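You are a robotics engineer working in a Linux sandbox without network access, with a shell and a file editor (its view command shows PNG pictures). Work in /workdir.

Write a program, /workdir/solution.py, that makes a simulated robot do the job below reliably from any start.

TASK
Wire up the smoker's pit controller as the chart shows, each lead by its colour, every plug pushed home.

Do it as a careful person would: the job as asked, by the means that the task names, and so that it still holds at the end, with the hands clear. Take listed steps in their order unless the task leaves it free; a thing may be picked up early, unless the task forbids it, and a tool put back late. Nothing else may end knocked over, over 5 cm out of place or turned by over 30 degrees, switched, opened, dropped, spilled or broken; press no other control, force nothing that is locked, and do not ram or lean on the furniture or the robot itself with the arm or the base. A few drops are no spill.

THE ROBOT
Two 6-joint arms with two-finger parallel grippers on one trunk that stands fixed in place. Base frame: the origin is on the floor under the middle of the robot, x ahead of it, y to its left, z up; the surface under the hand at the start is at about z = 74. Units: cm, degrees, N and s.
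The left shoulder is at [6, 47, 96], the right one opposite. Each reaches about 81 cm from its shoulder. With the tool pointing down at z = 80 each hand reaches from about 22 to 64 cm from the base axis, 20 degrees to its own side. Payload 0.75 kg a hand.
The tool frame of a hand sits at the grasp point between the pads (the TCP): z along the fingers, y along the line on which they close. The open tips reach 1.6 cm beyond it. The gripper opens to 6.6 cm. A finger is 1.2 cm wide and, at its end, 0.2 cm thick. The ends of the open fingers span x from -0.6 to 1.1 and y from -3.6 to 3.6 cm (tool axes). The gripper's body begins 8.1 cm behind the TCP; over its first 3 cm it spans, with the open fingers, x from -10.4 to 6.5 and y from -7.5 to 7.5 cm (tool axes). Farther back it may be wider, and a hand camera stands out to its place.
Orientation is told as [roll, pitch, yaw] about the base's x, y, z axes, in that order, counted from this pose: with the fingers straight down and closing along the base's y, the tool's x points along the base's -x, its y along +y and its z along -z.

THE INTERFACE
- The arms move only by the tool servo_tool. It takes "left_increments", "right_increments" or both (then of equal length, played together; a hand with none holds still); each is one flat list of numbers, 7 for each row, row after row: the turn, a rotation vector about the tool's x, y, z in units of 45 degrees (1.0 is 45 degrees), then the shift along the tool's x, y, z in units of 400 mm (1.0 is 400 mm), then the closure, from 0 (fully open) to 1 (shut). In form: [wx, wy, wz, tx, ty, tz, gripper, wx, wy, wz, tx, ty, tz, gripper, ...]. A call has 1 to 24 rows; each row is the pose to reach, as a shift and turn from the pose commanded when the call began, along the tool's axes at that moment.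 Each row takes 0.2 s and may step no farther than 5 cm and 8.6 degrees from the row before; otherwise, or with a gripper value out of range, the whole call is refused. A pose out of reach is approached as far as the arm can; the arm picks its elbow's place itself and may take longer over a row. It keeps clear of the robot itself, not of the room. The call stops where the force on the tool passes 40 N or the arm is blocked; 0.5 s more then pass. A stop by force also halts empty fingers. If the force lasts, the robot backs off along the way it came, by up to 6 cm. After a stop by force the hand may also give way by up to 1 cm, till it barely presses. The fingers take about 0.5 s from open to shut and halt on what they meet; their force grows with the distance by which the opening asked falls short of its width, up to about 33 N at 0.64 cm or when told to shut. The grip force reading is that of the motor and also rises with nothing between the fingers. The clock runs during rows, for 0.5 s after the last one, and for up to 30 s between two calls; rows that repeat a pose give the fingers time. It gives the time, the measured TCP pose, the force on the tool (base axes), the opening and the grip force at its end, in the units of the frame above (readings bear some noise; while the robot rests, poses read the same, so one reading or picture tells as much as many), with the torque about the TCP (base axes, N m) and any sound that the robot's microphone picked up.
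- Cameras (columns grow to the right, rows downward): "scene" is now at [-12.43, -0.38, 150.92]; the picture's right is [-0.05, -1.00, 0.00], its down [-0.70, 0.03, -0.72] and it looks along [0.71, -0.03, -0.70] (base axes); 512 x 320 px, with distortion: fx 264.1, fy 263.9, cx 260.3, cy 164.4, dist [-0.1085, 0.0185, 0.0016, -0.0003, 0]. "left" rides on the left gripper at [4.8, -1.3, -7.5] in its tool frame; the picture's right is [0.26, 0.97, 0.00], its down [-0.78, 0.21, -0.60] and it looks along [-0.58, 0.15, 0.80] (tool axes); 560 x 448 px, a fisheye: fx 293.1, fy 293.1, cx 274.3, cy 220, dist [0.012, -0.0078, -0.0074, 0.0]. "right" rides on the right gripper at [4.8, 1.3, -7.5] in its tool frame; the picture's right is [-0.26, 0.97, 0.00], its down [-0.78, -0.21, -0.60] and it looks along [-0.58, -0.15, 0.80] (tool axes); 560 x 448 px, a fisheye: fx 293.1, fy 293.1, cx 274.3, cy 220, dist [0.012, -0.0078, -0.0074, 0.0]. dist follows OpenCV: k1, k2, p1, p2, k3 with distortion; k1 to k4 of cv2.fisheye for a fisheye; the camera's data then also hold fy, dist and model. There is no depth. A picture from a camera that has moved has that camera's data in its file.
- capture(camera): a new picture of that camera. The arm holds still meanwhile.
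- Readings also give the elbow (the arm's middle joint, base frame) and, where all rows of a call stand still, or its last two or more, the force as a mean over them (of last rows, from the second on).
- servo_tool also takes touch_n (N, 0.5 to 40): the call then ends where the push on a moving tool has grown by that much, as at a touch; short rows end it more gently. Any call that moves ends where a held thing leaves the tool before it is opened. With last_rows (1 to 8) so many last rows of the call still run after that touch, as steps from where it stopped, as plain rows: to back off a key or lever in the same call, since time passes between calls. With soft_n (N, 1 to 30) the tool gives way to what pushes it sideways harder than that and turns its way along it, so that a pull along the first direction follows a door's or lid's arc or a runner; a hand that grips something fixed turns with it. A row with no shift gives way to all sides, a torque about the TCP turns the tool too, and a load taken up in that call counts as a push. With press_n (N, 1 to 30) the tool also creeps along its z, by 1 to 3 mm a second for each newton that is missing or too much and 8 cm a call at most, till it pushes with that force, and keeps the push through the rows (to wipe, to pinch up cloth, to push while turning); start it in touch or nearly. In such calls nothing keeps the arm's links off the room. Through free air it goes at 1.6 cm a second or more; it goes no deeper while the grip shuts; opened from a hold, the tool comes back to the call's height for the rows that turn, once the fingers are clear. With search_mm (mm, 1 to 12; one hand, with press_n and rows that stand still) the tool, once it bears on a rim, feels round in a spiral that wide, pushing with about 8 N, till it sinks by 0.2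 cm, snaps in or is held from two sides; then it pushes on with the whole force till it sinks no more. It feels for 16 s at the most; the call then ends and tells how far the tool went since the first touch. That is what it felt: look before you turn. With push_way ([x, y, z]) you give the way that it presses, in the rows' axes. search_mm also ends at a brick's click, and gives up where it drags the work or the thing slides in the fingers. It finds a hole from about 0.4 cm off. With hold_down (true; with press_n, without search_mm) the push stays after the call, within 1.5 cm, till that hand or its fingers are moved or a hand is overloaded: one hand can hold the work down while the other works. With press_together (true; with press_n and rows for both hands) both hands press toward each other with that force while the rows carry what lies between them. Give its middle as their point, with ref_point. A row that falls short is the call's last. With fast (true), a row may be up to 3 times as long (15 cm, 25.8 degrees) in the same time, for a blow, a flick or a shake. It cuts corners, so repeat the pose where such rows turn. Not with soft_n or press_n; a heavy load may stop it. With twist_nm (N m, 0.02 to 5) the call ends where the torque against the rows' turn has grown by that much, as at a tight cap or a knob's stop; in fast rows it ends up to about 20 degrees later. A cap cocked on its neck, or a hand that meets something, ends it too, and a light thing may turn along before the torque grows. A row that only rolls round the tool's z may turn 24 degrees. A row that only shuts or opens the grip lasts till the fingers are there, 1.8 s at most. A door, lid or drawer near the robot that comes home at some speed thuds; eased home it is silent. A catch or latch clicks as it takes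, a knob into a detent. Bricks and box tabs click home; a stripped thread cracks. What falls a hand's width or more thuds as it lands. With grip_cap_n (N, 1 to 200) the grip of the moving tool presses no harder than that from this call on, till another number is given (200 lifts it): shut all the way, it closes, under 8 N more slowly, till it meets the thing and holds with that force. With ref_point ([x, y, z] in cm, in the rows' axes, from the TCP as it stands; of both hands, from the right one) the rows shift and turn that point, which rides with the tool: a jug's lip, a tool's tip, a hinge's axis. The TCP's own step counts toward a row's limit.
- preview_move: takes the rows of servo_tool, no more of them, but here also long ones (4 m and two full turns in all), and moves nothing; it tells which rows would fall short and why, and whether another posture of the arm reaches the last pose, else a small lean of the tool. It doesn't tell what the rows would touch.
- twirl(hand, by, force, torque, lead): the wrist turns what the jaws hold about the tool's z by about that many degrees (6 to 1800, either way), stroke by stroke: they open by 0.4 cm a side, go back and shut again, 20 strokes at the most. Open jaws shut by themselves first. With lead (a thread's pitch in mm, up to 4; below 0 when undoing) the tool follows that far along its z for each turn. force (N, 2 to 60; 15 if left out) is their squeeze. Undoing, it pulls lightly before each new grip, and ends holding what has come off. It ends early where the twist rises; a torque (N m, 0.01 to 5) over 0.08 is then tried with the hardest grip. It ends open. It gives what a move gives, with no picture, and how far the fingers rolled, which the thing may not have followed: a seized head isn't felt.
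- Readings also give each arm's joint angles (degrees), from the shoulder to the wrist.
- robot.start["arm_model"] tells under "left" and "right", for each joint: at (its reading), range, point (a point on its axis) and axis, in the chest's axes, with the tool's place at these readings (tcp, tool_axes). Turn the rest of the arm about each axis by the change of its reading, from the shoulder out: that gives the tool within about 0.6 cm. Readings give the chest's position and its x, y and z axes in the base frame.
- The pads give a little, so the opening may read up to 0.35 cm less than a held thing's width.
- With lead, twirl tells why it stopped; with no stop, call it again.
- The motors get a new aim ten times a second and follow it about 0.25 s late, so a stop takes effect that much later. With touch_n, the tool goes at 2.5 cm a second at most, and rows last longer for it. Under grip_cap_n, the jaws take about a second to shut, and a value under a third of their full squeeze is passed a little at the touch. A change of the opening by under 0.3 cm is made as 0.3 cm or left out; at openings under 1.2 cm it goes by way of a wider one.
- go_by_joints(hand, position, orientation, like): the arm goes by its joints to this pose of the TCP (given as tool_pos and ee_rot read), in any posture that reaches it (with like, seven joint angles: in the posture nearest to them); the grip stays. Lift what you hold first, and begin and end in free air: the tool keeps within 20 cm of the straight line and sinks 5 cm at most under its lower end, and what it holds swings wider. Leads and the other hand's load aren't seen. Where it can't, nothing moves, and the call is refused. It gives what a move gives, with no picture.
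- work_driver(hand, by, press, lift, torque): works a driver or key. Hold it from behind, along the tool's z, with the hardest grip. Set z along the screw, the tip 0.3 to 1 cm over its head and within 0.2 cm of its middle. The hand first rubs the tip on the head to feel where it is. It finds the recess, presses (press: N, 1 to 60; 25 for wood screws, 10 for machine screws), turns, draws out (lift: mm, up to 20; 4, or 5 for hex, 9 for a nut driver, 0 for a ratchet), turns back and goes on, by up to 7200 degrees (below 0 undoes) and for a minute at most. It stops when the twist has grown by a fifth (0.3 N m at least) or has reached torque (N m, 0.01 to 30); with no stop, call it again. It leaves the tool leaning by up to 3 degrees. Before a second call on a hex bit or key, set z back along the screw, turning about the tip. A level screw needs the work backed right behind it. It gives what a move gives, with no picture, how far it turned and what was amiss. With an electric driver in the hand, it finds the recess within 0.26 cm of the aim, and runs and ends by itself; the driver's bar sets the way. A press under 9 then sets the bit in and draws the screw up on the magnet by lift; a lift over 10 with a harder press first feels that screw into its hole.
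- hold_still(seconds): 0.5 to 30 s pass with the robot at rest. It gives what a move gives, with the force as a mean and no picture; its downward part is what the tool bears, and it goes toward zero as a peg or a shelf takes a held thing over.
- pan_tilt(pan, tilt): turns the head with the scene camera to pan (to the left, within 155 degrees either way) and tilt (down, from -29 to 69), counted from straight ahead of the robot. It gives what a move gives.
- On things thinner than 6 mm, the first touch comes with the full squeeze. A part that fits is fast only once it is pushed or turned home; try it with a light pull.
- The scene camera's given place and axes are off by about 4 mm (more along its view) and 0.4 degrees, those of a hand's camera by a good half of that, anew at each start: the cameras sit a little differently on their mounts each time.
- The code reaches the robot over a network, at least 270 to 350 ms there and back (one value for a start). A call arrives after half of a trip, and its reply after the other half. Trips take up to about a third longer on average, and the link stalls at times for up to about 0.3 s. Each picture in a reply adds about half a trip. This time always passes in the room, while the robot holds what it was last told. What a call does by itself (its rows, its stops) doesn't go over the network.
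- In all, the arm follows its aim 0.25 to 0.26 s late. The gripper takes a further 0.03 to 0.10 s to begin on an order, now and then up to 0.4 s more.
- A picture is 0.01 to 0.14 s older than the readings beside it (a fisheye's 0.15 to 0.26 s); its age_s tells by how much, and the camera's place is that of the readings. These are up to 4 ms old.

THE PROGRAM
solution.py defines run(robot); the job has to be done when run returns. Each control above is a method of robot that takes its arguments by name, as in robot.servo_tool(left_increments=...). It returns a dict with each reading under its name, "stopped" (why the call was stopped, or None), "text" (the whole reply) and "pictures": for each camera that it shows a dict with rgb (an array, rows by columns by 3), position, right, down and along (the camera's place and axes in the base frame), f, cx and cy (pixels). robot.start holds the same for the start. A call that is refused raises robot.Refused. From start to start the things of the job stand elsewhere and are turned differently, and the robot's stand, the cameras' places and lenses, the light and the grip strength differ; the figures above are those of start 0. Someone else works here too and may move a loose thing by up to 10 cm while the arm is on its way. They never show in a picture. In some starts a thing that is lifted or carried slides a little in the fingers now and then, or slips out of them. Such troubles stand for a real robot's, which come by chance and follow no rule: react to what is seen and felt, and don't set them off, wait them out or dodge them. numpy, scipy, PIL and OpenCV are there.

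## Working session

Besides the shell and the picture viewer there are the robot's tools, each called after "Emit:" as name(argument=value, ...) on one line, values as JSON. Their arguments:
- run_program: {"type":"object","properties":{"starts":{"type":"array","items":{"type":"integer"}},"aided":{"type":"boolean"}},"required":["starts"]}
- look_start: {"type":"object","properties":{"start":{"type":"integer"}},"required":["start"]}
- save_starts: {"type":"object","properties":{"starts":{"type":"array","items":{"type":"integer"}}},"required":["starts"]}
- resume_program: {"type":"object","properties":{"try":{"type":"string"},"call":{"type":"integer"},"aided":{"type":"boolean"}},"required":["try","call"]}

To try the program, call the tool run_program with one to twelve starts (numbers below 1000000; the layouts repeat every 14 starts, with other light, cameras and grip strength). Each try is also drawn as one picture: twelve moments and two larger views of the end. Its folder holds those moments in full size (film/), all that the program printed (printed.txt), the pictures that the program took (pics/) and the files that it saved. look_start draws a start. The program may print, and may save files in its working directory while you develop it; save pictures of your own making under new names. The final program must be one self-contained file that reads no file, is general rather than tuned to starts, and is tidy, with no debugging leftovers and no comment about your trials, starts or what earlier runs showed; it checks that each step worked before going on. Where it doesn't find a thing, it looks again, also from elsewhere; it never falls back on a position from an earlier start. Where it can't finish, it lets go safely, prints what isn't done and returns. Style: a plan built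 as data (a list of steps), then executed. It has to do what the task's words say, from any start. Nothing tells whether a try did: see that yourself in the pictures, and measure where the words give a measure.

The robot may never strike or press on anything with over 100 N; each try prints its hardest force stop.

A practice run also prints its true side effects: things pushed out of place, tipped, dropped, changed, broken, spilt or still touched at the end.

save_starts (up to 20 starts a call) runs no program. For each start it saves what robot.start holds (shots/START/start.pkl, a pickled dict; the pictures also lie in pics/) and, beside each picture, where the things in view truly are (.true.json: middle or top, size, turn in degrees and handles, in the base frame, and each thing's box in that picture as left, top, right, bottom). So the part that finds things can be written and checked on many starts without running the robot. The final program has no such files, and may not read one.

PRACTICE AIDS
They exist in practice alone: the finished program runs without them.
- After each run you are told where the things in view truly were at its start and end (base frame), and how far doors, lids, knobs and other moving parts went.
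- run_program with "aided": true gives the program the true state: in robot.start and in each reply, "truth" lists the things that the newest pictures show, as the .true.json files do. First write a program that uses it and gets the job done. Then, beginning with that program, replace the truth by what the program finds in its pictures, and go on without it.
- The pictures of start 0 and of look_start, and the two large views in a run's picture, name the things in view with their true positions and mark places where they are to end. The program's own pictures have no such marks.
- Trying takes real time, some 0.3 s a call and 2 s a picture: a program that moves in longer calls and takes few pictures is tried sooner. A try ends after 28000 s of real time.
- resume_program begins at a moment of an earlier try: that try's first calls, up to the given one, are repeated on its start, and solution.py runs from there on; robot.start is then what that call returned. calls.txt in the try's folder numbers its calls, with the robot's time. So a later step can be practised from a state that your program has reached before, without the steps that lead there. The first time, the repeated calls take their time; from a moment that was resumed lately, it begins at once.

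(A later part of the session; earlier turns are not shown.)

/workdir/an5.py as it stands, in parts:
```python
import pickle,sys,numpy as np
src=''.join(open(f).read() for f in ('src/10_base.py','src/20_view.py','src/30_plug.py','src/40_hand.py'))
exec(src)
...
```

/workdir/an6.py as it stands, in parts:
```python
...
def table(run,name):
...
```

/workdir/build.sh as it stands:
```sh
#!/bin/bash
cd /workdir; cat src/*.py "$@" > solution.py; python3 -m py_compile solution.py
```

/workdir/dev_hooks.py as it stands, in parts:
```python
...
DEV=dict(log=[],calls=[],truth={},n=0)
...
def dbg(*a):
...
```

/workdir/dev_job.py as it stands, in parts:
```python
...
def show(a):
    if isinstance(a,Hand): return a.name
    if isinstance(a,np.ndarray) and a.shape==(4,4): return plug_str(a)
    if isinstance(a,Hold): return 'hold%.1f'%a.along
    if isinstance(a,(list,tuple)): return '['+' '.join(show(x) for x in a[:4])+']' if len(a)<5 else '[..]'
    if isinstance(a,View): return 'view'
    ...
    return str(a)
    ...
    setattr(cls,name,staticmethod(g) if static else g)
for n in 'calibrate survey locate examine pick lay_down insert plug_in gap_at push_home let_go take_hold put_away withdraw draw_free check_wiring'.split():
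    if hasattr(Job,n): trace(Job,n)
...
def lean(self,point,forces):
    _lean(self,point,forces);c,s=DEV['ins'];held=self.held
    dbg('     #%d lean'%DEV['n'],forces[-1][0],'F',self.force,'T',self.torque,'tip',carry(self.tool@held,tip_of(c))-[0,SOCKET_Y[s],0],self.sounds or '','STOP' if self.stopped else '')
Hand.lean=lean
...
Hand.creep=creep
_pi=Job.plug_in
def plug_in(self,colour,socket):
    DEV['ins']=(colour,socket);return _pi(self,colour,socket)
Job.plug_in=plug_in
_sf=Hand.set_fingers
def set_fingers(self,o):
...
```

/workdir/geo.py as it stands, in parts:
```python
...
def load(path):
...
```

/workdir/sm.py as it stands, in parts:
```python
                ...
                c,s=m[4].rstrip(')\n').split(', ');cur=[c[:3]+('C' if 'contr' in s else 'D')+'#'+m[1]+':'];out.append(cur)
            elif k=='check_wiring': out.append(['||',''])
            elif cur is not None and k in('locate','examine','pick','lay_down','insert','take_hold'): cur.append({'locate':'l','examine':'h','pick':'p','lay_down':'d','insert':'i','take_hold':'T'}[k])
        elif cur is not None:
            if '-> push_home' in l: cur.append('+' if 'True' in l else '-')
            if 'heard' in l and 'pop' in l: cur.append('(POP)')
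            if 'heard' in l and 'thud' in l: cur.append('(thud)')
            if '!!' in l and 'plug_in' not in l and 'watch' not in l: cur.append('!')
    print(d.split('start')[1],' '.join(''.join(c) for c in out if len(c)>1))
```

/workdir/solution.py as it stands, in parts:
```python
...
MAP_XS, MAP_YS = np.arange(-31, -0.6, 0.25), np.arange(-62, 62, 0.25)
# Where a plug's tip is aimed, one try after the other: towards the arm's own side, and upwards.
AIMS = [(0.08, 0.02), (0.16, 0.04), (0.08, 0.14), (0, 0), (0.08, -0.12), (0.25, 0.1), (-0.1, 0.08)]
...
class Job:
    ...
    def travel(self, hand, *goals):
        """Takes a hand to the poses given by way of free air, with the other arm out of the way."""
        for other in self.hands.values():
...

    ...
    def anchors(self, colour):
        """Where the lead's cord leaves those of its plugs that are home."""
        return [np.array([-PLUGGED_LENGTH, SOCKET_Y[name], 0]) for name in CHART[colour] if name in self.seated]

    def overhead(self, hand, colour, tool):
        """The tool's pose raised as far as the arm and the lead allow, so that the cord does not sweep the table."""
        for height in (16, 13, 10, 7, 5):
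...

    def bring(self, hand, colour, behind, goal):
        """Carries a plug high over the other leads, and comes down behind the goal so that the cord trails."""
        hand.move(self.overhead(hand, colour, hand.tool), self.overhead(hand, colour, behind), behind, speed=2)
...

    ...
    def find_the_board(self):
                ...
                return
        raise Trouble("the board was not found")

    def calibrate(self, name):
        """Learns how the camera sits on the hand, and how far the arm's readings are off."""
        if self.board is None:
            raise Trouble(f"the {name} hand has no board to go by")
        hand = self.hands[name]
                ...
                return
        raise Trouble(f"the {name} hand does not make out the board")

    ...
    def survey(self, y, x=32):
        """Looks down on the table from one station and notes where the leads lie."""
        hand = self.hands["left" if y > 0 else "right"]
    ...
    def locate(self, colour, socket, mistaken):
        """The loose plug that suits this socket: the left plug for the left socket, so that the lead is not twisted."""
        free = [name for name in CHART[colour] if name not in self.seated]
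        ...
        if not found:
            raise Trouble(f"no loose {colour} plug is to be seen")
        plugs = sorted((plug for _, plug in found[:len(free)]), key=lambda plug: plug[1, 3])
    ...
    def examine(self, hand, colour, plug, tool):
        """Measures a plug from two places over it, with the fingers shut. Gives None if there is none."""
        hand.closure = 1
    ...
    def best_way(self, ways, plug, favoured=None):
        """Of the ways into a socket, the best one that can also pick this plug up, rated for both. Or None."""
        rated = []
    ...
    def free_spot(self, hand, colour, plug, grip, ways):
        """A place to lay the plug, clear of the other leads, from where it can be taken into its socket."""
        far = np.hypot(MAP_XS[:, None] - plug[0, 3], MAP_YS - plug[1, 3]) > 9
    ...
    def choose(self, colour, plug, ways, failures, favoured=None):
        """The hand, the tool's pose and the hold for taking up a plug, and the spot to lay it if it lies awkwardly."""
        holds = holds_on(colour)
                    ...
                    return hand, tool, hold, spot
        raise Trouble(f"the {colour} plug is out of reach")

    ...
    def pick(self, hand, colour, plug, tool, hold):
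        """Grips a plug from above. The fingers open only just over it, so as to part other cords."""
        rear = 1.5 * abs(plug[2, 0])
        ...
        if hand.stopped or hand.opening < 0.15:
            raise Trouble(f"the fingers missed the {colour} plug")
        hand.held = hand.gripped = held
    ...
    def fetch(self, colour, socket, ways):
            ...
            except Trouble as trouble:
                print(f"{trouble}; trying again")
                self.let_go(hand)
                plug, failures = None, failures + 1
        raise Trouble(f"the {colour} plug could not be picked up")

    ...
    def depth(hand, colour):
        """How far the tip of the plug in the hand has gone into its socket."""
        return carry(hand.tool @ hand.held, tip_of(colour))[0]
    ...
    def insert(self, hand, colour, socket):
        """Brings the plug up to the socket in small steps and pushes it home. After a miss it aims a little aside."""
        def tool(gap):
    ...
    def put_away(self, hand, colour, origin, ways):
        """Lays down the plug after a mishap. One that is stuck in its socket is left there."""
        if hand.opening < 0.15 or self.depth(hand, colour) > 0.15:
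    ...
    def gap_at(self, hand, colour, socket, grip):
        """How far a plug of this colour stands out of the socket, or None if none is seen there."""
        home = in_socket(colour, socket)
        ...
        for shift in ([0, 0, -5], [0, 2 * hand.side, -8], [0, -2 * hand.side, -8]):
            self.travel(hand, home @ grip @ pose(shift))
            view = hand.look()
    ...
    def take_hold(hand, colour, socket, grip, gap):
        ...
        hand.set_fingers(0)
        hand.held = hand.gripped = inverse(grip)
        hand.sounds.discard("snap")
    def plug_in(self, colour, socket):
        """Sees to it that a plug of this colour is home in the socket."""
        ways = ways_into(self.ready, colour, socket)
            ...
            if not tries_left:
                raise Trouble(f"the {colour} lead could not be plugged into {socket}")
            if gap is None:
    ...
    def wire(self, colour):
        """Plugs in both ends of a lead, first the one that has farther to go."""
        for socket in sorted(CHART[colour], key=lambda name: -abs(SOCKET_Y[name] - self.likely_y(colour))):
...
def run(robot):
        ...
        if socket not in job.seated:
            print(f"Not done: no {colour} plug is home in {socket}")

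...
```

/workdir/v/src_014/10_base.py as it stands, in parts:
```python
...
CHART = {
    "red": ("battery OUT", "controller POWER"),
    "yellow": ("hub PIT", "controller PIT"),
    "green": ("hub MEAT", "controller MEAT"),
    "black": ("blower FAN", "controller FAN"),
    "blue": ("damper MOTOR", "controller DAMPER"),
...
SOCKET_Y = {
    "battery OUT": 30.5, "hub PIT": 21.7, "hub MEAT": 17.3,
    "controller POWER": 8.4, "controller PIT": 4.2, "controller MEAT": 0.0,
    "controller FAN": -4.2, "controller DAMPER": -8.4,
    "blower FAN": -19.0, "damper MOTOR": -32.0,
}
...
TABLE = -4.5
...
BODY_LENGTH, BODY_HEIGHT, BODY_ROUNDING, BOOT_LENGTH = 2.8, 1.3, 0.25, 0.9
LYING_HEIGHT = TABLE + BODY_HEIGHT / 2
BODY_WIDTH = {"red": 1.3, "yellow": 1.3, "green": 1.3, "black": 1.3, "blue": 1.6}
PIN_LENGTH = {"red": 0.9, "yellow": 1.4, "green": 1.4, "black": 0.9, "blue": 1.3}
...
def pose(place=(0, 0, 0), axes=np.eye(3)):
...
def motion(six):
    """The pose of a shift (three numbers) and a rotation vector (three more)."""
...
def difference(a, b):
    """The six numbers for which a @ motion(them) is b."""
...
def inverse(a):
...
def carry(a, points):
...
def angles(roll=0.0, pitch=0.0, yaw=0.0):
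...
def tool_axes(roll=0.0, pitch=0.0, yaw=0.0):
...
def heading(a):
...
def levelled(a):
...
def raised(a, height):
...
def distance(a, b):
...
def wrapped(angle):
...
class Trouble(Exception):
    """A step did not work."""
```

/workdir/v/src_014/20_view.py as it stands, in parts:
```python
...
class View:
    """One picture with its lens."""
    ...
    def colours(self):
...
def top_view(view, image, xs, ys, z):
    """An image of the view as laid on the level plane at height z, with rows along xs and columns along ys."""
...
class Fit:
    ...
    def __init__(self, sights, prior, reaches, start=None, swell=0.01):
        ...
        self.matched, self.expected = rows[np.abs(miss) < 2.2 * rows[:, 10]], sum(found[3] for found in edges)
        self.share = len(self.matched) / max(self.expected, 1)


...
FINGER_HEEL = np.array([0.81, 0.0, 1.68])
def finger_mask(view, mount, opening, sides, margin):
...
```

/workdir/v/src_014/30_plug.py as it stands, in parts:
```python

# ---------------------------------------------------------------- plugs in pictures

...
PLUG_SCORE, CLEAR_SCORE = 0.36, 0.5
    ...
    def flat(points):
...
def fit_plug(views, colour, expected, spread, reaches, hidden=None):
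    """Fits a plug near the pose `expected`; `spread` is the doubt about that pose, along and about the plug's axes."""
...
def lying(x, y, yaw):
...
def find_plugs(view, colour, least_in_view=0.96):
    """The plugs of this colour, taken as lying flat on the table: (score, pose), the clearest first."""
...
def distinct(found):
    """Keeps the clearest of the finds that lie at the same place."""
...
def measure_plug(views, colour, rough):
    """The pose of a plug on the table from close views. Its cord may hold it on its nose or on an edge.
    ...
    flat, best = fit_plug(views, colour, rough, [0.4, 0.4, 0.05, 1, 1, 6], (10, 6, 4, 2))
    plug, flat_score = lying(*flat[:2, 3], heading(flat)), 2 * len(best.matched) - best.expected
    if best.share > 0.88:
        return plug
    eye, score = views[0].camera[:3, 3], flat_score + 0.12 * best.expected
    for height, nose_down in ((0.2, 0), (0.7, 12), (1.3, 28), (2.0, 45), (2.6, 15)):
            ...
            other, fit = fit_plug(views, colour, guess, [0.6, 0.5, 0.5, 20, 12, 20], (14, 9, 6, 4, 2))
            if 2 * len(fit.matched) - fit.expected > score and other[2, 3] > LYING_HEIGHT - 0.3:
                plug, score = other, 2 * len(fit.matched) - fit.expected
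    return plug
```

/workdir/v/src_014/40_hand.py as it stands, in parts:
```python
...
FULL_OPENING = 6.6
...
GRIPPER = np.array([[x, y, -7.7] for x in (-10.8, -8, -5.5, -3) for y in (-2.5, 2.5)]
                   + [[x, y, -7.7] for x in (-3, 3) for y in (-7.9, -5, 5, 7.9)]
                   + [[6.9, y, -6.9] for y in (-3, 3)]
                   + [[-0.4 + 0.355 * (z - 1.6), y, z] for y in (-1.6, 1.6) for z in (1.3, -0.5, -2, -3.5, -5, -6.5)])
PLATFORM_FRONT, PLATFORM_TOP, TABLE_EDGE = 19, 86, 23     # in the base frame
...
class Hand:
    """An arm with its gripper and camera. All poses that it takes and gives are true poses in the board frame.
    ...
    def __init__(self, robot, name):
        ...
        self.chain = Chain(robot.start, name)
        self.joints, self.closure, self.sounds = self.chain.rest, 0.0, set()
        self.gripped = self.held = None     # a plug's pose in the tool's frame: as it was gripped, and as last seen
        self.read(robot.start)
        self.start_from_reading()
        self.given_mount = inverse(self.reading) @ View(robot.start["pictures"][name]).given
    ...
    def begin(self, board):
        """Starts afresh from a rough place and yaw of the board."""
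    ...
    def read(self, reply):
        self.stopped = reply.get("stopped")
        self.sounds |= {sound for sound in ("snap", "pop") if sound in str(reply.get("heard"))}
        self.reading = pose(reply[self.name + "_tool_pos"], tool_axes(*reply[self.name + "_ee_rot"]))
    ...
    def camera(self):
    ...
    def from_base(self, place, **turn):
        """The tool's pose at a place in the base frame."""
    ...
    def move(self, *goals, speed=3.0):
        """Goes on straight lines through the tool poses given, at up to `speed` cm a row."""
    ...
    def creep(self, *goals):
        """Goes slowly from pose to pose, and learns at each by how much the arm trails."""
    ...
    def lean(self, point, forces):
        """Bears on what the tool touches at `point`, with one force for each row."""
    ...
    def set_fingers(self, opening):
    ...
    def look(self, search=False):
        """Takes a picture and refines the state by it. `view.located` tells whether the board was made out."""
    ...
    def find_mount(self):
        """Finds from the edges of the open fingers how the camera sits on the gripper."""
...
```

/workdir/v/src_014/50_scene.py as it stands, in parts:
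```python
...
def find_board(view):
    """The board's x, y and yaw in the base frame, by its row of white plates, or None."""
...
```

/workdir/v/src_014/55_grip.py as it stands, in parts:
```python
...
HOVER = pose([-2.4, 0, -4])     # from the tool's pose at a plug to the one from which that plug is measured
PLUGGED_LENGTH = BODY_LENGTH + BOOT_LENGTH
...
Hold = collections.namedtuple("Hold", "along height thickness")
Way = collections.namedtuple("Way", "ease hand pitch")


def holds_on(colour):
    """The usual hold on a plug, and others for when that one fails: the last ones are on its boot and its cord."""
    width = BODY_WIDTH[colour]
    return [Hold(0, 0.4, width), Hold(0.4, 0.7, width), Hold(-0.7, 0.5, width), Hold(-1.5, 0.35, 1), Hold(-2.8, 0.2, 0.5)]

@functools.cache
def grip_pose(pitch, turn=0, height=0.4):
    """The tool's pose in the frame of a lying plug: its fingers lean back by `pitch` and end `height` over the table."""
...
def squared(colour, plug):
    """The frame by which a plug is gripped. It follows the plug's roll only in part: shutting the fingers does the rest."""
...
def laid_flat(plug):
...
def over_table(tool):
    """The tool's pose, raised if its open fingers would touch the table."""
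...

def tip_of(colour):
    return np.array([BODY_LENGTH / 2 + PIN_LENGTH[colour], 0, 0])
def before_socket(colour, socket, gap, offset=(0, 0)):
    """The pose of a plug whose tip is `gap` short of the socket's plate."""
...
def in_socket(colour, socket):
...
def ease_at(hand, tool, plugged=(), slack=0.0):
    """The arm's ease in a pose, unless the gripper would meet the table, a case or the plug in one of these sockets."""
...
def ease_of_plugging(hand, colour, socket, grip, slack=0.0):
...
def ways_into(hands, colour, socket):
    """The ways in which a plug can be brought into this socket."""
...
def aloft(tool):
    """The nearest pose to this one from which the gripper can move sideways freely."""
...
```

```bash
cd /workdir && python3 - <<'EOF'
import re
def sub(path, old, new):
    s=open(path).read(); assert s.count(old)==1,(path,old,s.count(old)); open(path,'w').write(s.replace(old,new))
sub('src/40_hand.py','self.joints, self.closure, self.sounds = self.chain.rest, 0.0, set()','self.joints, self.closure, self.heard = self.chain.rest, 0.0, collections.Counter()')
sub('src/40_hand.py','''        self.sounds |= {sound for sound in ("snap", "pop") if sound in str(reply.get("heard"))}''','''        self.heard.update(sound for sound in ("snap", "pop") if sound in str(reply.get("heard")))''')
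sub('src/40_hand.py','''        self.gripped = self.held = None     # a plug's pose in the tool's frame: as it was gripped, and as last seen
''','''        self.gripped = self.held = None     # a plug's pose in the tool's frame: as it was gripped, and as last seen
        self.errand = None
''')
sub('src/55_grip.py','''Way = collections.namedtuple("Way", "ease hand pitch")
''','''Way = collections.namedtuple("Way", "ease hand pitch")
# A plug in a hand: its colour, the socket that it is meant for, and where it lay.
Errand = collections.namedtuple("Errand", "colour socket origin")
''')
sub('src/55_grip.py','Hold(0, 0.4, width)','Hold(0, 0.35, width)')
sub('src/55_grip.py','height=0.4):','height=0.35):')
sub('src/55_grip.py','''def tip_of(colour):''','''def clear_of_table(colour, tool, held):
    """The tool's pose, raised until neither the gripper nor the plug in it is below the table."""
    ends = carry(tool @ held, [tip_of(colour), [-BODY_LENGTH / 2 - BOOT_LENGTH, 0, 0]])
    body = carry(tool, GRIPPER[GRIPPER[:, 2] < -6])
    return raised(tool, max(0, LYING_HEIGHT - ends[:, 2].min(), TABLE + 0.7 - body[:, 2].min()))


def tip_of(colour):''')
EOF
cat > src/60_job.py <<'EOF'


# ---------------------------------------------------------------- the job

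STATIONS = (36, 20, 7, -7, -20, -36)
MAP_XS, MAP_YS = np.arange(-31, -0.6, 0.25), np.arange(-62, 62, 0.25)
# Where a plug's tip is aimed, one try after the other: towards the arm's own side, and upwards.
AIMS = [(0.08, 0.02), (0.16, 0.04), (0.08, 0.14), (0, 0), (0.08, -0.12)]
# The pushes in N, each with the depth that the tip must have reached for it.
PUSHES = [(8, -1), (14, 0.12), (19, 0.3), (24, 0.4), (29, 0.4), (36, 0.4)]
LEAD_REACH = 37     # how far a plug may be taken from the boot of its lead's other plug
TRAIL = pose([-6, 0, 3])     # from where a plug is brought to a spot on the table


def widened(cells, margin):
    """The cells of the table's map that lie within `margin` of these."""
    return cv2.dilate(cells.astype(np.uint8), np.ones((2 * round(margin / 0.25) + 1,) * 2, np.uint8)) > 0


class Job:
    def __init__(self, robot):
        self.robot = robot
        self.hands = {name: Hand(robot, name) for name in ("left", "right")}
        self.parked, self.ready = set(), []
        self.board = None
        self.leads = {colour: np.zeros((len(MAP_XS), len(MAP_YS)), bool) for colour in CHART}
        self.served = {}     # for a socket, the way in which a plug was last brought up to it
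        self.seated = {}     # for a socket whose plug has snapped in, the count of pops when it was last known to be home

    @property
    def free_hands(self):
        return [hand for hand in self.ready if hand.held is None]

    @property
    def pops(self):
        return sum(hand.heard["pop"] for hand in self.hands.values())

    # getting about

    def travel(self, hand, *goals):
        """Takes a hand to the poses given by way of free air, with the other arm out of the way."""
        for other in self.hands.values():
            if other is not hand and other.held is None:
                self.park(other)
        self.parked.discard(hand)
        detour = [aloft(hand.tool), aloft(goals[0])] if np.abs(difference(hand.tool, goals[0])).max() > 8 else []
        hand.move(*detour, *goals)

    def park(self, hand):
        if hand not in self.parked:
            hand.move(aloft(hand.tool), hand.from_base([30, 46 * hand.side, 96]), speed=4)
            self.parked.add(hand)

    def anchors(self, colour):
        """Where the lead's cord leaves those of its plugs that are home."""
        return [np.array([-PLUGGED_LENGTH, SOCKET_Y[name], 0]) for name in CHART[colour] if name in self.seated]

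    def overhead(self, hand, tool):
        """The tool's pose raised as far as the arm and the lead allow, so that the cord does not sweep the table."""
        for height in (16, 13, 10, 7, 5):
            place = np.r_[tool[:2, 3], height]
            for anchor in self.anchors(hand.errand.colour):
                way = place[:2] - anchor[:2]
                place[:2] = anchor[:2] + way * min(1, np.sqrt(LEAD_REACH ** 2 - height ** 2) / np.linalg.norm(way))
            lifted = aloft(pose(place, tool[:3, :3]))
            if hand.ease(lifted) > 0.1:
                break
        return lifted

    def bring(self, hand, behind, goal):
        """Carries a plug high over the other leads, and comes down behind the goal so that the cord trails."""
        hand.move(self.overhead(hand, hand.tool), self.overhead(hand, behind), behind, speed=2)
        hand.move(goal, speed=1.5)

    # finding things

    def find_the_board(self):
        for hand in self.hands.values():
            hand.move(hand.from_base([30, 46 * hand.side, 96]), speed=4)
            self.parked.add(hand)
        for pan, down in ((0, 50), (0, 42), (10, 56), (-10, 46)):
            self.robot.pan_tilt(pan=pan, tilt=down)
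            self.board = find_board(View(self.robot.capture(camera="scene")["pictures"]["scene"]))
            if self.board is not None:
                return
        raise Trouble("the board was not found")

    def calibrate(self, name):
        """Learns how the camera sits on the hand, and how far the arm's readings are off."""
        if self.board is None:
            raise Trouble(f"the {name} hand has no board to go by")
        hand = self.hands[name]
        hand.begin(self.board)
        for x, y, pitch in ((32, 36, 25), (34, 22, 25), (36, 44, 20)):
            self.travel(hand, hand.from_base([x, y * hand.side, 90], pitch=pitch))
            if hand.find_mount():
                break
        for x, y, z in ((33, 12, 98), (35, 20, 94), (36, 6, 93), (32, 26, 97)):
            hand.begin(self.board)
            self.travel(hand, hand.from_base([x, y * hand.side, z]))
            view = hand.look(search=True)
            if view.located and all(self.look_at_board(hand, *spot) for spot in ((10, 10, 30), (16, -15, 20), (26, 0, 25))):
                for y in (36, 20, 7):
                    self.survey(hand, y * hand.side)
                self.ready.append(hand)
                return
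        raise Trouble(f"the {name} hand does not make out the board")

    @staticmethod
    def look_at_board(hand, y, yaw, pitch):
        hand.move(pose([-13, y * hand.side, 6], tool_axes(pitch=-pitch, yaw=yaw * hand.side)))
        return hand.look().located or hand.look(search=True).located

    def survey(self, hand, y):
        """Looks down on the table from one station and notes where the leads lie."""
        hand.closure = 0
        self.travel(hand, hand.from_base([32, y, 98]))
        view = hand.look()
        for colour, cells in self.leads.items():
            lead, shown = top_view(view, view.colours[colour], MAP_XS, MAP_YS, TABLE + 0.25)
            shown &= np.abs(MAP_YS - view.camera[1, 3]) < 30
            cells[shown] = lead[shown] > 0.4
        self.leads["black"] &= ~widened(self.leads["blue"], 0.5)     # Blue blurred into the table looks black.
        return view

    def likely_y(self, colour):
        columns = np.nonzero(self.leads[colour])[1]
        return np.median(MAP_YS[columns] if len(columns) else [SOCKET_Y[name] for name in CHART[colour]])

    def stations(self, colour):
        """The stations with the free hands that serve them, the one nearest to the lead first."""
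        likely = self.likely_y(colour) + self.board[1]
        return [(hand, y) for y in sorted(STATIONS, key=lambda y: abs(y - likely))
                for hand in self.free_hands if y * hand.side > 0]

    def contact(self, colour, other, margin):
        """The area, in square cm, with which a lead lies within `margin` of another."""
        return np.sum(self.leads[colour] & widened(self.leads[other], margin)) * 0.25 ** 2

    def locate(self, colour, socket, mistaken):
        """The loose plug that suits this socket: the left plug for the left socket, so that the lead is not twisted."""
        free, found = [name for name in CHART[colour] if name not in self.seated], []
        for station in self.stations(colour):
            found = distinct(found + [(score, plug) for score, plug in find_plugs(self.survey(*station), colour)
                                      if score > CLEAR_SCORE or all(distance(plug, other) > 2 for other in mistaken)])
            if sum(score > CLEAR_SCORE for score, _ in found) >= len(free):
                break
        if not found:
            raise Trouble(f"no loose {colour} plug is to be seen")
        outer = max if socket == max(free, key=SOCKET_Y.get) else min
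        return outer((plug for _, plug in found[:len(free)]), key=lambda plug: plug[1, 3])

    def examine(self, hand, colour, plug, tool):
        """Measures a plug from two places over it, with the fingers shut. Gives None if there is none."""
        hand.closure = 1
        above = tool @ HOVER
        self.travel(hand, max((raised(above @ pose([0, y, 0]), 1) for y in (5 * hand.side, -5 * hand.side)),
                              key=lambda aside: ease_at(hand, aside, self.seated)))
        side_view = hand.look()
        hand.move(above, speed=1.5)
        views = [hand.look(), side_view]
        for views in (views, views[::-1]):
            near = [other for _, other in find_plugs(views[0], colour, 0.75) if distance(other, plug) < 6]
            if near:
                return squared(colour, measure_plug(views, colour, min(near, key=lambda other: distance(other, plug))))
        return None

    # choosing how to take a plug

    def ease_of_picking(self, hand, tool):
        return min(ease_at(hand, tool, self.seated), hand.ease(tool @ HOVER))

    def best_way(self, ways, plug, favoured=None):
        """Of the ways into a socket, the best one that can also pick this plug up, rated for both. Or None."""
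        rated = []
        for ease, hand, pitch in ways:
            pick = self.ease_of_picking(hand, plug @ grip_pose(pitch))
            if pick > 0:
                rated.append(Way(min(pick, 0.6) + min(ease, 0.6) + 0.1 * (pick + ease) + 0.5 * (hand is favoured), hand, pitch))
        return max(rated, key=lambda way: way.ease, default=None)

    def free_spot(self, hand, colour, plug, grip, ways):
        """A place to lay the plug, clear of the other leads, from where it can be taken into its socket."""
        far = np.hypot(MAP_XS[:, None] - plug[0, 3], MAP_YS - plug[1, 3]) > 9
        others = np.any([cells & (far | (name != colour)) for name, cells in self.leads.items()], 0)
        room = cv2.distanceTransform((~others).astype(np.uint8), cv2.DIST_L2, 3) * 0.25
        rows, columns = np.nonzero(self.leads[colour] & far)
        rest = np.array([MAP_XS[rows].mean(), MAP_YS[columns].mean()]) if len(rows) > 20 else plug[:2, 3]
        spots = []
        for x, y, yaw in itertools.product(np.arange(-22, -8, 1.5), np.arange(-40, 40.1, 1.5), (-40, -20, 0, 20, 40)):
            spot = lying(x, y, yaw)
            if distance(spot, plug) > 4 and all(np.linalg.norm(spot[:3, 3] - end) < LEAD_REACH - 3 for end in self.anchors(colour)):
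                cells = (carry(spot, np.outer(np.arange(-4, 4), [1, 0, 0]))[:, :2] - [MAP_XS[0], MAP_YS[0]]) / 0.25
                clear = min((room[tuple(cells.astype(int).T)] + [1.5, 1, 0, 0, 0, 0, 0, 0]).min(), 3)
                bend = abs(wrapped(np.degrees(np.arctan2(y - rest[1], x - rest[0])) - yaw))
                spots.append((clear + 0.08 * min(-x, 16) - 0.03 * distance(spot, plug) - 0.012 * bend, spot))
        best = (-np.inf, None)
        for worth, spot in sorted(spots, key=lambda pair: -pair[0]):
            if worth + 2.8 < best[0]:
                break
            if ease_at(hand, spot @ grip, self.seated) > 0 and ease_at(hand, spot @ TRAIL @ grip) > 0:
                way = self.best_way(ways, spot)
                if way and worth + 2 * way.ease > best[0]:
                    best = (worth + 2 * way.ease, spot)
        return best[1]

    def choose(self, colour, plug, ways, failures, favoured=None):
        """The hand, the tool's pose and the hold for taking up a plug, and the spot to lay it if it lies awkwardly."""
        holds = holds_on(colour)
        way = None if failures else self.best_way(ways, plug, favoured)
        if way:
            return way.hand, plug @ grip_pose(way.pitch), holds[0], None
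        for index in range(failures, failures + len(holds)):
            hold, options = holds[index % len(holds)], []
            for hand, pitch, turn in itertools.product(self.free_hands, range(2, 43, 4), (0, 180)):
                tool = levelled(plug @ pose([hold.along, 0, 0])) @ grip_pose(pitch, turn, hold.height)
                ease = self.ease_of_picking(hand, tool)
                if ease > 0:
                    options.append((min(ease, 0.7) + 0.5 * (hand is favoured) - 0.01 * abs(pitch - 26) - turn / 180, hand, tool))
            for _, hand, tool in sorted(options, key=lambda option: -option[0])[:12]:
                spot = self.free_spot(hand, colour, plug, inverse(laid_flat(plug)) @ tool, ways)
                if spot is not None:
                    return hand, tool, hold, spot
        raise Trouble(f"the {colour} plug is out of reach")

    # handling a plug

    def pick(self, hand, colour, plug, tool, hold):
        """Grips a plug from above. The fingers open only just over it, so as to part other cords."""
        rear = 1.5 * abs(plug[2, 0])
        if np.abs(difference(hand.tool, tool @ HOVER)).max() > 8:
            self.travel(hand, tool @ HOVER)
        hand.move(raised(tool, 3.2 + rear), raised(tool, 2.4 + rear), speed=1)
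        seen, fit = fit_plug([hand.look()], colour, plug, [0.3, 0.3, 0.05, 1, 1, 5], (9, 6, 4, 2))
        if fit.share > 0.3:
            plug, tool = seen, seen @ inverse(plug) @ tool
        meant, tool = inverse(tool) @ plug, over_table(tool)
        hand.creep(raised(tool, 1.7 + rear), raised(tool, 1.15 + rear))
        hand.set_fingers(hold.thickness + 1.1)
        hand.creep(*(raised(tool, height) for height in np.arange(0, 1 + rear, 0.55)[::-1]))
        for _ in range(3):
            if 0.1 < hand.tool[2, 3] - tool[2, 3] < 0.55:
                hand.creep(tool)
        held = meant @ motion(difference(meant, inverse(hand.tool) @ plug) * [1, 0, 1, 0, 1, 0])
        hand.set_fingers(0)
        if hand.stopped or hand.opening < 0.15:
            raise Trouble(f"the fingers missed the {colour} plug")
        hand.held = hand.gripped = held

    @staticmethod
    def check_grip(hand, colour):
        if not -0.25 < hand.opening - BODY_WIDTH[colour] < 0.05 or carry(inverse(hand.gripped), FINGER_HEEL)[2] > 0:
            raise Trouble(f"the fingers have no firm hold on the {colour} plug")

    def watch_plug(self, hand):
        """Looks how the plug sits in the fingers, in which it may have slid or turned."""
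        view, colour, expected = hand.look(), hand.errand.colour, hand.tool @ hand.gripped
        self.check_grip(hand, colour)
        near_finger = finger_mask(view, hand.mount, hand.opening, (-hand.side,), 1)
        plug, fit = fit_plug([view], colour, expected, [0.2, 0.05, 0.12, 0.5, 2, 0.7], (9, 6, 4, 2), near_finger)
        score = fit.score + 15
        for pitch in (0, -35, -70, 30):
            other, fit = fit_plug([view], colour, expected @ pose(axes=angles(pitch=pitch)), [0.6, 0.05, 0.4, 0.5, 10, 0.7],
                                  (20, 14, 9, 6, 4, 2), near_finger)
            if fit.score > score:
                plug, score = other, fit.score
        hand.held = inverse(hand.tool) @ plug
        if (distance(plug, expected) > 0.6 or abs(difference(expected, plug)[4]) > 16
                or ease_of_plugging(hand, colour, hand.errand.socket, inverse(hand.held), slack=0.4) < -0.5):
            raise Trouble(f"the {colour} plug has slid in the fingers")

    def lay_down(self, hand, spot, grip):
        """Lays the plug in the hand on a spot. One that stands on its narrow side is tipped over."""
        colour = hand.errand.colour
        rolls = (45, -45) if BODY_HEIGHT - 0.25 < hand.opening < BODY_WIDTH[colour] - 0.25 else (0,)
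        tool = max((clear_of_table(colour, spot @ pose(axes=angles(roll)) @ grip, hand.held) for roll in rolls), key=hand.ease)
        self.bring(hand, spot @ TRAIL @ grip, raised(tool, 1.2))
        hand.creep(raised(tool, 0.2))
        self.let_go(hand)

    @staticmethod
    def let_go(hand):
        hand.set_fingers(max(hand.opening + 1.2, 2.4))
        hand.held = None
        hand.move(hand.tool @ pose([0, 0, -5]), speed=1.5)

    def put_away(self, hand):
        """Lays down the plug after a mishap. One that is stuck in its socket is left there."""
        colour, socket, origin = hand.errand
        if hand.opening < 0.15 or self.depth(hand) > 0.15:
            self.let_go(hand)
        else:
            grip = inverse(hand.gripped)
            spot = self.free_spot(hand, colour, origin, grip, ways_into(self.ready, colour, socket))
            self.lay_down(hand, origin if spot is None else spot, grip)

    def fetch(self, colour, socket):
        """Takes up the plug for a socket, and gives the hand. A plug that lies awkwardly is first laid elsewhere."""
        ways, plug, mistaken, failures = ways_into(self.free_hands, colour, socket), None, [], 0
        for _ in range(10):
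            expected = self.locate(colour, socket, mistaken) if plug is None else plug
            examiner, tool, _, _ = self.choose(colour, expected, ways, failures)
            plug = self.examine(examiner, colour, expected, tool)
            if plug is None:
                mistaken.append(expected)
                continue
            hand, tool, hold, spot = self.choose(colour, plug, ways, failures, examiner)
            if hand is not examiner:
                continue
            hand.errand = Errand(colour, socket, laid_flat(plug))
            try:
                self.pick(hand, colour, plug, tool, hold)
                if spot is None:
                    self.check_grip(hand, colour)
                hand.move(pose(angles(yaw=heading(plug)) @ [-1.5, 0, 4]) @ hand.tool, speed=1.5)
                if spot is None:
                    return hand
                self.lay_down(hand, spot, inverse(laid_flat(plug)) @ tool)
                plug, failures = spot, 0
            except Trouble as trouble:
                print(f"{trouble}; trying again")
                self.let_go(hand)
                plug, failures = None, failures + 1
        raise Trouble(f"the {colour} plug could not be picked up")

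    # plugging in

    @staticmethod
    def depth(hand):
        """How far the tip of the plug in the hand has gone into its socket."""
        return carry(hand.tool @ hand.held, tip_of(hand.errand.colour))[0]

    def withdraw(self, hand):
        hand.move(pose([-1.5 - self.depth(hand), 0, 0]) @ hand.tool, speed=0.6)

    def push_home(self, hand):
        """Pushes the plug harder and harder, wiggling it a little. Lets go if it snaps in, and else draws it back."""
        colour, socket, _ = hand.errand
        middle, last = hand.held[:3, 3], 0
        sway = [(5 * np.sin(turn), 5 * np.cos(turn)) for turn in np.radians(np.arange(0, 360, 45))]
        for push, least_depth in PUSHES:
            if hand.heard["snap"] or self.depth(hand) < least_depth:
                break
            ramp = [(force, 0, 0) for force in np.linspace(last, push, 4)[1:]]
            hand.lean(middle, ramp + [(push, *side) for side in sway] + [(push, 0, 0)] * 2)
            last = 0 if hand.stopped else push
        hand.lean(middle, [(0.5 * last, 0, 0)] + [(-2, 0, 0)] * 3)
        if hand.heard.pop("snap", 0):
            self.seated[socket] = self.pops
            self.let_go(hand)
            return True
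        entered = self.depth(hand) > PIN_LENGTH[colour] - 0.4
        self.withdraw(hand)
        if entered:
            raise Trouble(f"the {colour} plug sticks in {socket}")
        return False

    def insert(self, hand):
        """Brings the plug up to the socket in small steps and pushes it home. After a miss it aims a little aside."""
        def tool(gap):
            return before_socket(colour, socket, gap, (outwards * hand.side, upwards)) @ inverse(hand.held)

        colour, socket, _ = hand.errand
        for outwards, upwards in AIMS:
            hand.move(tool(3.2), speed=1.5)
            for gaps in ((2.5,), (1.8, 1.25)):
                hand.creep(*map(tool, gaps))
                self.watch_plug(hand)
            self.served[socket] = max(ways_into([hand], colour, socket), key=lambda way: way.ease)
            hand.heard.pop("snap", 0)
            hand.creep(*map(tool, (0.9, 0.6, 0.35, 0.12, -0.25)))
            if self.push_home(hand):
                return
        raise Trouble(f"the {colour} plug does not find its way into {socket}")

    def tow(self, hand):
        """Draws the lead in the hand far out to that hand's side."""
        x, grip = max(-20, TABLE_EDGE + 10 - self.board[0]), inverse(hand.held)
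        hand.move(self.overhead(hand, hand.tool), speed=2)
        hand.move(*(pose([x, y * hand.side, 14], angles(yaw=30 * hand.side)) @ grip for y in (26, 50)), speed=1.3)

    def deliver(self, hand):
        """Plugs in the plug in the hand. Its lead is first drawn out from any plugged one that it could pull on."""
        colour, socket, _ = hand.errand
        for other, ends in CHART.items():
            apart = sum(SOCKET_Y[name] for name in CHART[colour]) - sum(SOCKET_Y[name] for name in ends)
            if (not self.anchors(colour) and len(self.anchors(other)) == 2 and apart * hand.side > 50
                    and self.contact(colour, other, 1.25) > 0.2):
                self.tow(hand)
                break
        self.bring(hand, *(before_socket(colour, socket, away, (0, up)) @ inverse(hand.held) for away, up in ((11, 2), (4.5, 1))))
        self.insert(hand)

    def gap_at(self, colour, socket):
        """How far a plug of this colour stands out of the socket, or None if none is seen there."""
        if socket not in self.served:
            return None
        home, (_, hand, pitch) = in_socket(colour, socket), self.served[socket]
        hand.closure = 1 - (BODY_WIDTH[colour] + 1.2) / FULL_OPENING
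        for shift in ([0, 0, -5], [0, 2 * hand.side, -8], [0, -2 * hand.side, -8]):
            self.travel(hand, home @ grip_pose(pitch) @ pose(shift))
            view = hand.look()
            plug, fit = max((fit_plug([view], colour, pose([-out, 0, 0]) @ home, spread, (9, 6, 4, 2)) for out, spread in
                             ((0, [0.4, 0.03, 0.03, 10, 1, 1]), (0.8, [0.4, 0.05, 0.06, 10, 2, 2]))),
                            key=lambda result: len(result[1].matched))
            if view.located and fit.share > (0.3 if colour == "black" else 0.4) and fit.expected > 15:
                return home[0, 3] - plug[0, 3]
        return None

    def inspect(self, colour, socket):
        """Looks whether a plug is still home, more strictly if one has been heard to pop out. Gives its gap."""
        gap, pops = self.gap_at(colour, socket), self.seated.pop(socket, None)
        if pops is not None and gap is not None and gap < (0.55 if pops == self.pops else 0.25):
            self.seated[socket] = self.pops
        return gap

    def take_hold(self, colour, socket, gap):
        """Grips the plug that has just been seen to stand out of a socket by `gap`, and gives the hand."""
        _, hand, pitch = self.served[socket]
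        tool = pose([-gap, 0, 0]) @ in_socket(colour, socket) @ grip_pose(pitch)
        hand.move(tool @ pose([0, 0, -4]), speed=1.5)
        hand.creep(*(tool @ pose([0, 0, -back]) for back in (3, 2, 1.2, 0.5, 0, 0)))
        hand.set_fingers(0)
        hand.held = hand.gripped = inverse(grip_pose(pitch))
        hand.errand = Errand(colour, socket, lying(-12, SOCKET_Y[socket], 0))
        return hand

    def plug_in(self, colour, socket):
        """Sees to it that a plug of this colour is home in the socket."""
        for tries_left in range(5, -1, -1):
            gap = self.inspect(colour, socket)
            if socket in self.seated:
                return
            if not tries_left:
                raise Trouble(f"the {colour} lead could not be plugged into {socket}")
            if gap is None:
                self.attempt(Job.deliver, self.fetch(colour, socket))
            else:
                self.attempt(Job.press_in, self.take_hold(colour, socket, gap))

    def press_in(self, hand):
        if not self.push_home(hand):
            self.insert(hand)

    def lay_out(self, colour, socket):
        """Lifts a lead clear by the plug that is home in `socket`, so that its loose end comes down in the open."""
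        gap = self.inspect(colour, socket)
        if socket in self.seated:
            hand = self.take_hold(colour, socket, gap)
            del self.seated[socket]
            self.withdraw(hand)
            likely = np.mean([SOCKET_Y[name] for name in CHART[colour]])
            high = max((pose([-14, y, 43]) @ inverse(hand.held) for y in range(-40, 41, 4)),
                       key=lambda tool: min(hand.ease(tool), hand.ease(raised(tool, -27)), 0.4) - 0.01 * abs(tool[1, 3] - likely))
            hand.move(pose([-8, 0, 2]) @ hand.tool, raised(high, -27), high, speed=1.5)
            self.deliver(hand)

    # the steps of the plan

    def part(self, left_lead, right_lead):
        """Pulls two leads apart by their outer plugs if they are twisted together, and plugs those in."""
        if len(self.ready) == 2 and self.contact(left_lead, right_lead, 0.75) > 4:
            for colour, outer in ((left_lead, max), (right_lead, min)):
                hand = self.fetch(colour, outer(CHART[colour], key=SOCKET_Y.get))
                hand.move(pose([0, 10 * hand.side, 2]) @ hand.tool, speed=1.5)
            for step, hand in itertools.product((self.tow, self.deliver), self.ready):
                step(hand)

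    def wire(self, colour):
        """Plugs in both ends of a lead, first the one that has farther to go."""
        if not self.ready:
            raise Trouble(f"no hand is ready for the {colour} lead")
        if not self.anchors(colour):
            self.survey(*self.stations(colour)[0])
        for socket in sorted(CHART[colour], key=lambda name: (name not in self.seated, -abs(SOCKET_Y[name] - self.likely_y(colour)))):
            self.attempt(Job.plug_in, colour, socket)

    def check_wiring(self):
        """Looks at all plugs again and mends what is amiss, until a round finds nothing."""
        for rounds_left in range(4, -1, -1):
            for colour, socket in sorted(WIRING, key=lambda pair: SOCKET_Y[pair[1]]):
                self.attempt(Job.inspect, colour, socket)
            missing = [(colour, socket) for colour, socket in WIRING if socket not in self.seated]
            if not missing or not rounds_left or not self.ready:
                return
            for colour, socket in missing:
                if not self.attempt(Job.plug_in, colour, socket):
                    for other_end in self.seated.keys() & CHART[colour]:
                        if self.attempt(Job.lay_out, colour, other_end):
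                            self.attempt(Job.plug_in, colour, socket)

    def rest(self):
        for hand in self.hands.values():
            self.park(hand)

    def attempt(self, step, *details):
        """Runs a step and tells whether it worked. If not, the hands are left empty."""
        try:
            step(self, *details)
            return True
        except (Trouble, self.robot.Refused) as trouble:
            print(trouble)
        for hand, release in itertools.product(self.hands.values(), (self.put_away, self.let_go)):
            if hand.held is not None:
                with contextlib.suppress(Trouble, self.robot.Refused):
                    release(hand)
        return False


WIRING = [(colour, socket) for colour, sockets in CHART.items() for socket in sockets]
PLAN = [
    (Job.find_the_board,),
    (Job.calibrate, "left"),
    (Job.calibrate, "right"),
    (Job.part, "red", "blue"),
    (Job.wire, "blue"),
    (Job.wire, "red"),
    (Job.wire, "green"),
    (Job.wire, "yellow"),
    (Job.wire, "black"),
    (Job.check_wiring,),
    (Job.rest,),
]


def run(robot):
    job = Job(robot)
    for step, *details in PLAN:
        job.attempt(step, *details)
    for colour, socket in WIRING:
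        if socket not in job.seated:
            print(f"Not done: no {colour} plug is home in {socket}")
EOF
python3 - <<'EOF'
def sub(path, old, new):
    s=open(path).read(); assert s.count(old)==1,(path,old,s.count(old)); open(path,'w').write(s.replace(old,new))
sub('/workdir/src/20_view.py','''        self.share = len(self.matched) / max(self.expected, 1)
''','''        self.share, self.score = len(self.matched) / max(self.expected, 1), 2 * len(self.matched) - self.expected
''')
sub('/workdir/src/30_plug.py','''    plug, flat_score = lying(*flat[:2, 3], heading(flat)), 2 * len(best.matched) - best.expected
''','''    plug = lying(*flat[:2, 3], heading(flat))
''')
sub('/workdir/src/30_plug.py','flat_score + 0.12','best.score + 0.12')
sub('/workdir/src/30_plug.py','''            if 2 * len(fit.matched) - fit.expected > score and other[2, 3] > LYING_HEIGHT - 0.3:
                plug, score = other, 2 * len(fit.matched) - fit.expected''','''            if fit.score > score and other[2, 3] > LYING_HEIGHT - 0.3:
                plug, score = other, fit.score''')
EOF
```

```text
(no output)
```

```bash
cd /workdir && python3 - <<'EOF'
def sub(path, old, new):
    s=open(path).read(); assert s.count(old)==1,(path,old,s.count(old)); open(path,'w').write(s.replace(old,new))
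J='src/60_job.py'
sub(J,'''            self.served[socket] = max(ways_into([hand], colour, socket), key=lambda way: way.ease)
            hand.heard.pop("snap", 0)
''','''            self.served[socket] = hand, grip_pose(round(np.degrees(np.arcsin(hand.gripped[2, 0]))))
''')
sub(J,"# for a socket, the way in which a plug was last brought up to it","# for a socket, the hand that last brought a plug up to it, and its grip")
sub(J,"home, (_, hand, pitch) = in_socket","home, (hand, grip) = in_socket")
sub(J,"home @ grip_pose(pitch) @ pose(shift)","home @ grip @ pose(shift)")
sub(J,"        _, hand, pitch = self.served[socket]\n","        hand, grip = self.served[socket]\n")
sub(J,"in_socket(colour, socket) @ grip_pose(pitch)\n","in_socket(colour, socket) @ grip\n")
sub(J,"inverse(grip_pose(pitch))","inverse(grip)")
sub(J,'''        middle, last = hand.held[:3, 3], 0
''','''        middle, last, hand.heard["snap"] = hand.held[:3, 3], 0, 0
''')
sub(J,'if hand.heard.pop("snap", 0):','if hand.heard["snap"]:')
sub(J,'''None, [], 0
        for _ in range(10):''','''None, [], 0
        if not ways:
            raise Trouble(f"{socket} is out of reach")
        for _ in range(10):''')
D='dev_job.py'
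sub(D,"put_away withdraw draw_free check_wiring'","put_away withdraw tow check_wiring part lay_out'")
sub(D,"c,s=DEV['ins'];held=self.held","c,s,_=self.errand;held=self.held")
sub(D,"self.sounds or ''","dict(+self.heard) or ''")
sub(D,'''_pi=Job.plug_in
def plug_in(self,colour,socket):
    DEV['ins']=(colour,socket);return _pi(self,colour,socket)
Job.plug_in=plug_in
''','''_ct=Job.contact
def contact(self,*a):
    r=_ct(self,*a);dbg('   contact',a,r);return r
Job.contact=contact
''')
sub(D,"    if isinstance(a,Hand): return a.name\n","    if isinstance(a,Hand): return a.name+('' if a.held is None else ':%s:%s'%a.errand[:2])\n")
S='sm.py'
sub(S,"            elif k=='check_wiring'","            elif k in('part','lay_out'): cur=[k.upper()+'#'+m[1]+':'];out.append(cur)\n            elif k=='check_wiring'")
sub(S,"'insert','take_hold'):","'insert','take_hold','tow'):")
sub(S,"'take_hold':'T'}","'take_hold':'T','tow':'w'}")
sub(S,"'watch' not in l","'watch' not in l and 'push_home' not in l")
sub(S,"            if 'heard' in l and 'pop'","            if '!! push_home' in l: cur.append('=')\n            if '!! watch' in l: cur.append('~')\n            if 'heard' in l and 'pop'")
EOF
cat > dev_test.py <<'EOF'

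_wire=Job.wire
def wire(self,colour):
    k=int(abs(self.robot.start['left_tool_pos'][0]*100))
    if colour=='blue' and k%3==0 and not self.anchors('blue'):
        dbg('TEST narrow side')
        self.attempt(Job.plug_in,'blue','damper MOTOR')
        hand=self.fetch('blue','controller DAMPER');grip=inverse(hand.gripped);spot=hand.errand.origin
        tool=max((clear_of_table(colour,spot@pose(axes=angles(r))@grip,hand.held) for r in(75,-75)),key=hand.ease)
        hand.move(raised(tool,4));hand.move(tool);self.let_go(hand)
    if colour==['yellow','green','black','yellow','red'][k%5] and not self.anchors(colour):
        dbg('TEST lay_out')
        self.survey(*self.stations(colour)[0])
        s=min(CHART[colour],key=lambda name:-abs(SOCKET_Y[name]-self.likely_y(colour)))
        if self.attempt(Job.plug_in,colour,s): self.attempt(Job.lay_out,colour,s)
    _wire(self,colour)
PLAN=[(wire,*s[1:]) if s[0] is _wire else s for s in PLAN]
EOF
./build.sh dev_hooks.py dev_job.py dev_test.py && cat > t9.py <<'EOF'
import pickle,sys,glob,numpy as np,time
exec(''.join(open(f).read() for f in sorted(glob.glob('/workdir/src/*.py'))))
np.set_printoptions(suppress=True,precision=2,linewidth=200)
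class R: pass
r=R();r.start=pickle.load(open('shots/0/start.pkl','rb'))
J=Job(r);J.ready=list(J.hands.values())
print(np.degrees(np.arcsin(inverse(grip_pose(26))[2,0])),carry(grip_pose(26),FINGER_HEEL))
for bx,by in((54,5),(54,-5.2),(49,-5.2)):
    J.board=np.array([bx,by,78.5,0])
    for h in J.ready: h.begin(J.board)
    for c,s in WIRING:
        out=[]
        W=ways_into(J.ready,c,s)
        for hand in J.ready:
            ws=[w for w in W if w.hand is hand]
            for w in ws[:1]+ws[-1:]:
                likely = np.mean([SOCKET_Y[name] for name in CHART[c]])
                high = max((pose([-14, y, 43]) @ grip_pose(w.pitch) for y in range(-40, 41, 4)),
                       key=lambda tool: min(hand.ease(tool), hand.ease(raised(tool, -27)), 0.4) - 0.01 * abs(tool[1, 3] - likely))
                out.append('%s%d y%d %.1f %.1f'%(hand.name[0],w.pitch,high[1,3],hand.ease(high),hand.ease(raised(high,-27))))
        print(s,out)
h=J.ready[1]
for roll in (45,-45,75):
  for p in (10,26,38):
    g=grip_pose(p);t=clear_of_table('blue',lying(-14,-10,0)@pose(axes=angles(roll))@g,inverse(g));print(roll,p,(t@inverse(g))[2,3]-LYING_HEIGHT,h.ease(t))
EOF
python3 t9.py
```

```text
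25.999999999999996 [-0.35  0.   -0.3 ]
battery OUT ['l18 y20 0.4 1.0', 'l38 y20 1.0 1.0']
controller POWER ['l18 y20 0.4 1.0', 'l42 y20 1.0 1.0']
hub PIT ['l14 y24 0.5 1.0', 'l42 y12 1.0 1.0']
controller PIT ['l18 y20 0.4 1.0', 'l42 y12 1.0 1.0']
hub MEAT ['l14 y24 0.5 1.0', 'l42 y8 0.6 1.0']
controller MEAT ['l18 y20 0.4 1.0', 'l42 y8 0.6 1.0']
blower FAN ['r18 y-32 0.6 1.0', 'r42 y-20 1.0 1.0']
controller FAN ['l30 y16 0.9 1.0', 'l42 y8 0.6 1.0', 'r34 y-24 0.9 1.0', 'r42 y-20 1.0 1.0']
damper MOTOR ['r14 y-36 0.7 1.0', 'r42 y-20 1.0 1.0']
controller DAMPER ['r22 y-28 0.4 1.0', 'r42 y-20 1.0 1.0']
battery OUT ['l18 y32 0.6 1.0', 'l42 y20 0.9 1.0']
controller POWER ['l22 y28 0.4 1.0', 'l42 y20 0.9 1.0']
hub PIT ['l14 y36 0.7 1.0', 'l42 y20 0.9 1.0']
controller PIT ['l38 y20 0.6 1.0', 'l42 y20 0.9 1.0', 'r30 y-16 0.9 1.0', 'r42 y-8 0.6 1.0']
hub MEAT ['l14 y36 0.7 1.0', 'l42 y20 0.9 1.0']
controller MEAT ['r18 y-20 0.4 1.0', 'r42 y-8 0.6 1.0']
blower FAN ['r18 y-20 0.4 1.0', 'r42 y-12 1.0 1.0']
controller FAN ['r18 y-20 0.4 1.0', 'r42 y-12 1.0 1.0']
damper MOTOR ['r14 y-24 0.5 1.0', 'r38 y-20 1.0 1.0']
controller DAMPER ['r18 y-20 0.4 1.0', 'r42 y-20 1.0 1.0']
battery OUT ['l18 y28 0.8 1.0', 'l42 y20 1.0 1.0']
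controller POWER ['l18 y28 0.8 1.0', 'l42 y20 1.0 1.0', 'r30 y-12 0.9 1.0', 'r42 y-8 1.0 1.0']
hub PIT ['l14 y28 0.5 1.0', 'l42 y16 0.6 1.0']
controller PIT ['l22 y24 0.5 1.0', 'l42 y16 0.6 1.0', 'r18 y-16 0.6 1.0', 'r42 y-8 1.0 1.0']
hub MEAT ['l14 y28 0.5 1.0', 'l42 y16 0.6 1.0']
controller MEAT ['l42 y16 0.6 1.0', 'l42 y16 0.6 1.0', 'r18 y-16 0.6 1.0', 'r42 y-8 1.0 1.0']
blower FAN ['r18 y-16 0.6 1.0', 'r42 y-12 1.0 1.0']
controller FAN ['r18 y-16 0.6 1.0', 'r42 y-12 1.0 1.0']
damper MOTOR ['r14 y-20 0.7 1.0', 'r34 y-20 1.0 1.0']
controller DAMPER ['r18 y-20 1.0 1.0', 'r42 y-20 1.0 1.0']
45 10 0.0 0.3428414289575026
45 26 0.5657245529154933 -1.1259273038723052
45 38 1.5750580389803601 -1.3441442035329743
-45 10 0.0 1
-45 26 0.5657245529154933 1
-45 38 1.5750580389803601 1
75 10 5.466045827769329 0.2651580550856361
75 26 5.8249118590961695 -0.6602902826195447
75 38 6.1943535558862175 -1.4169800876882372
```

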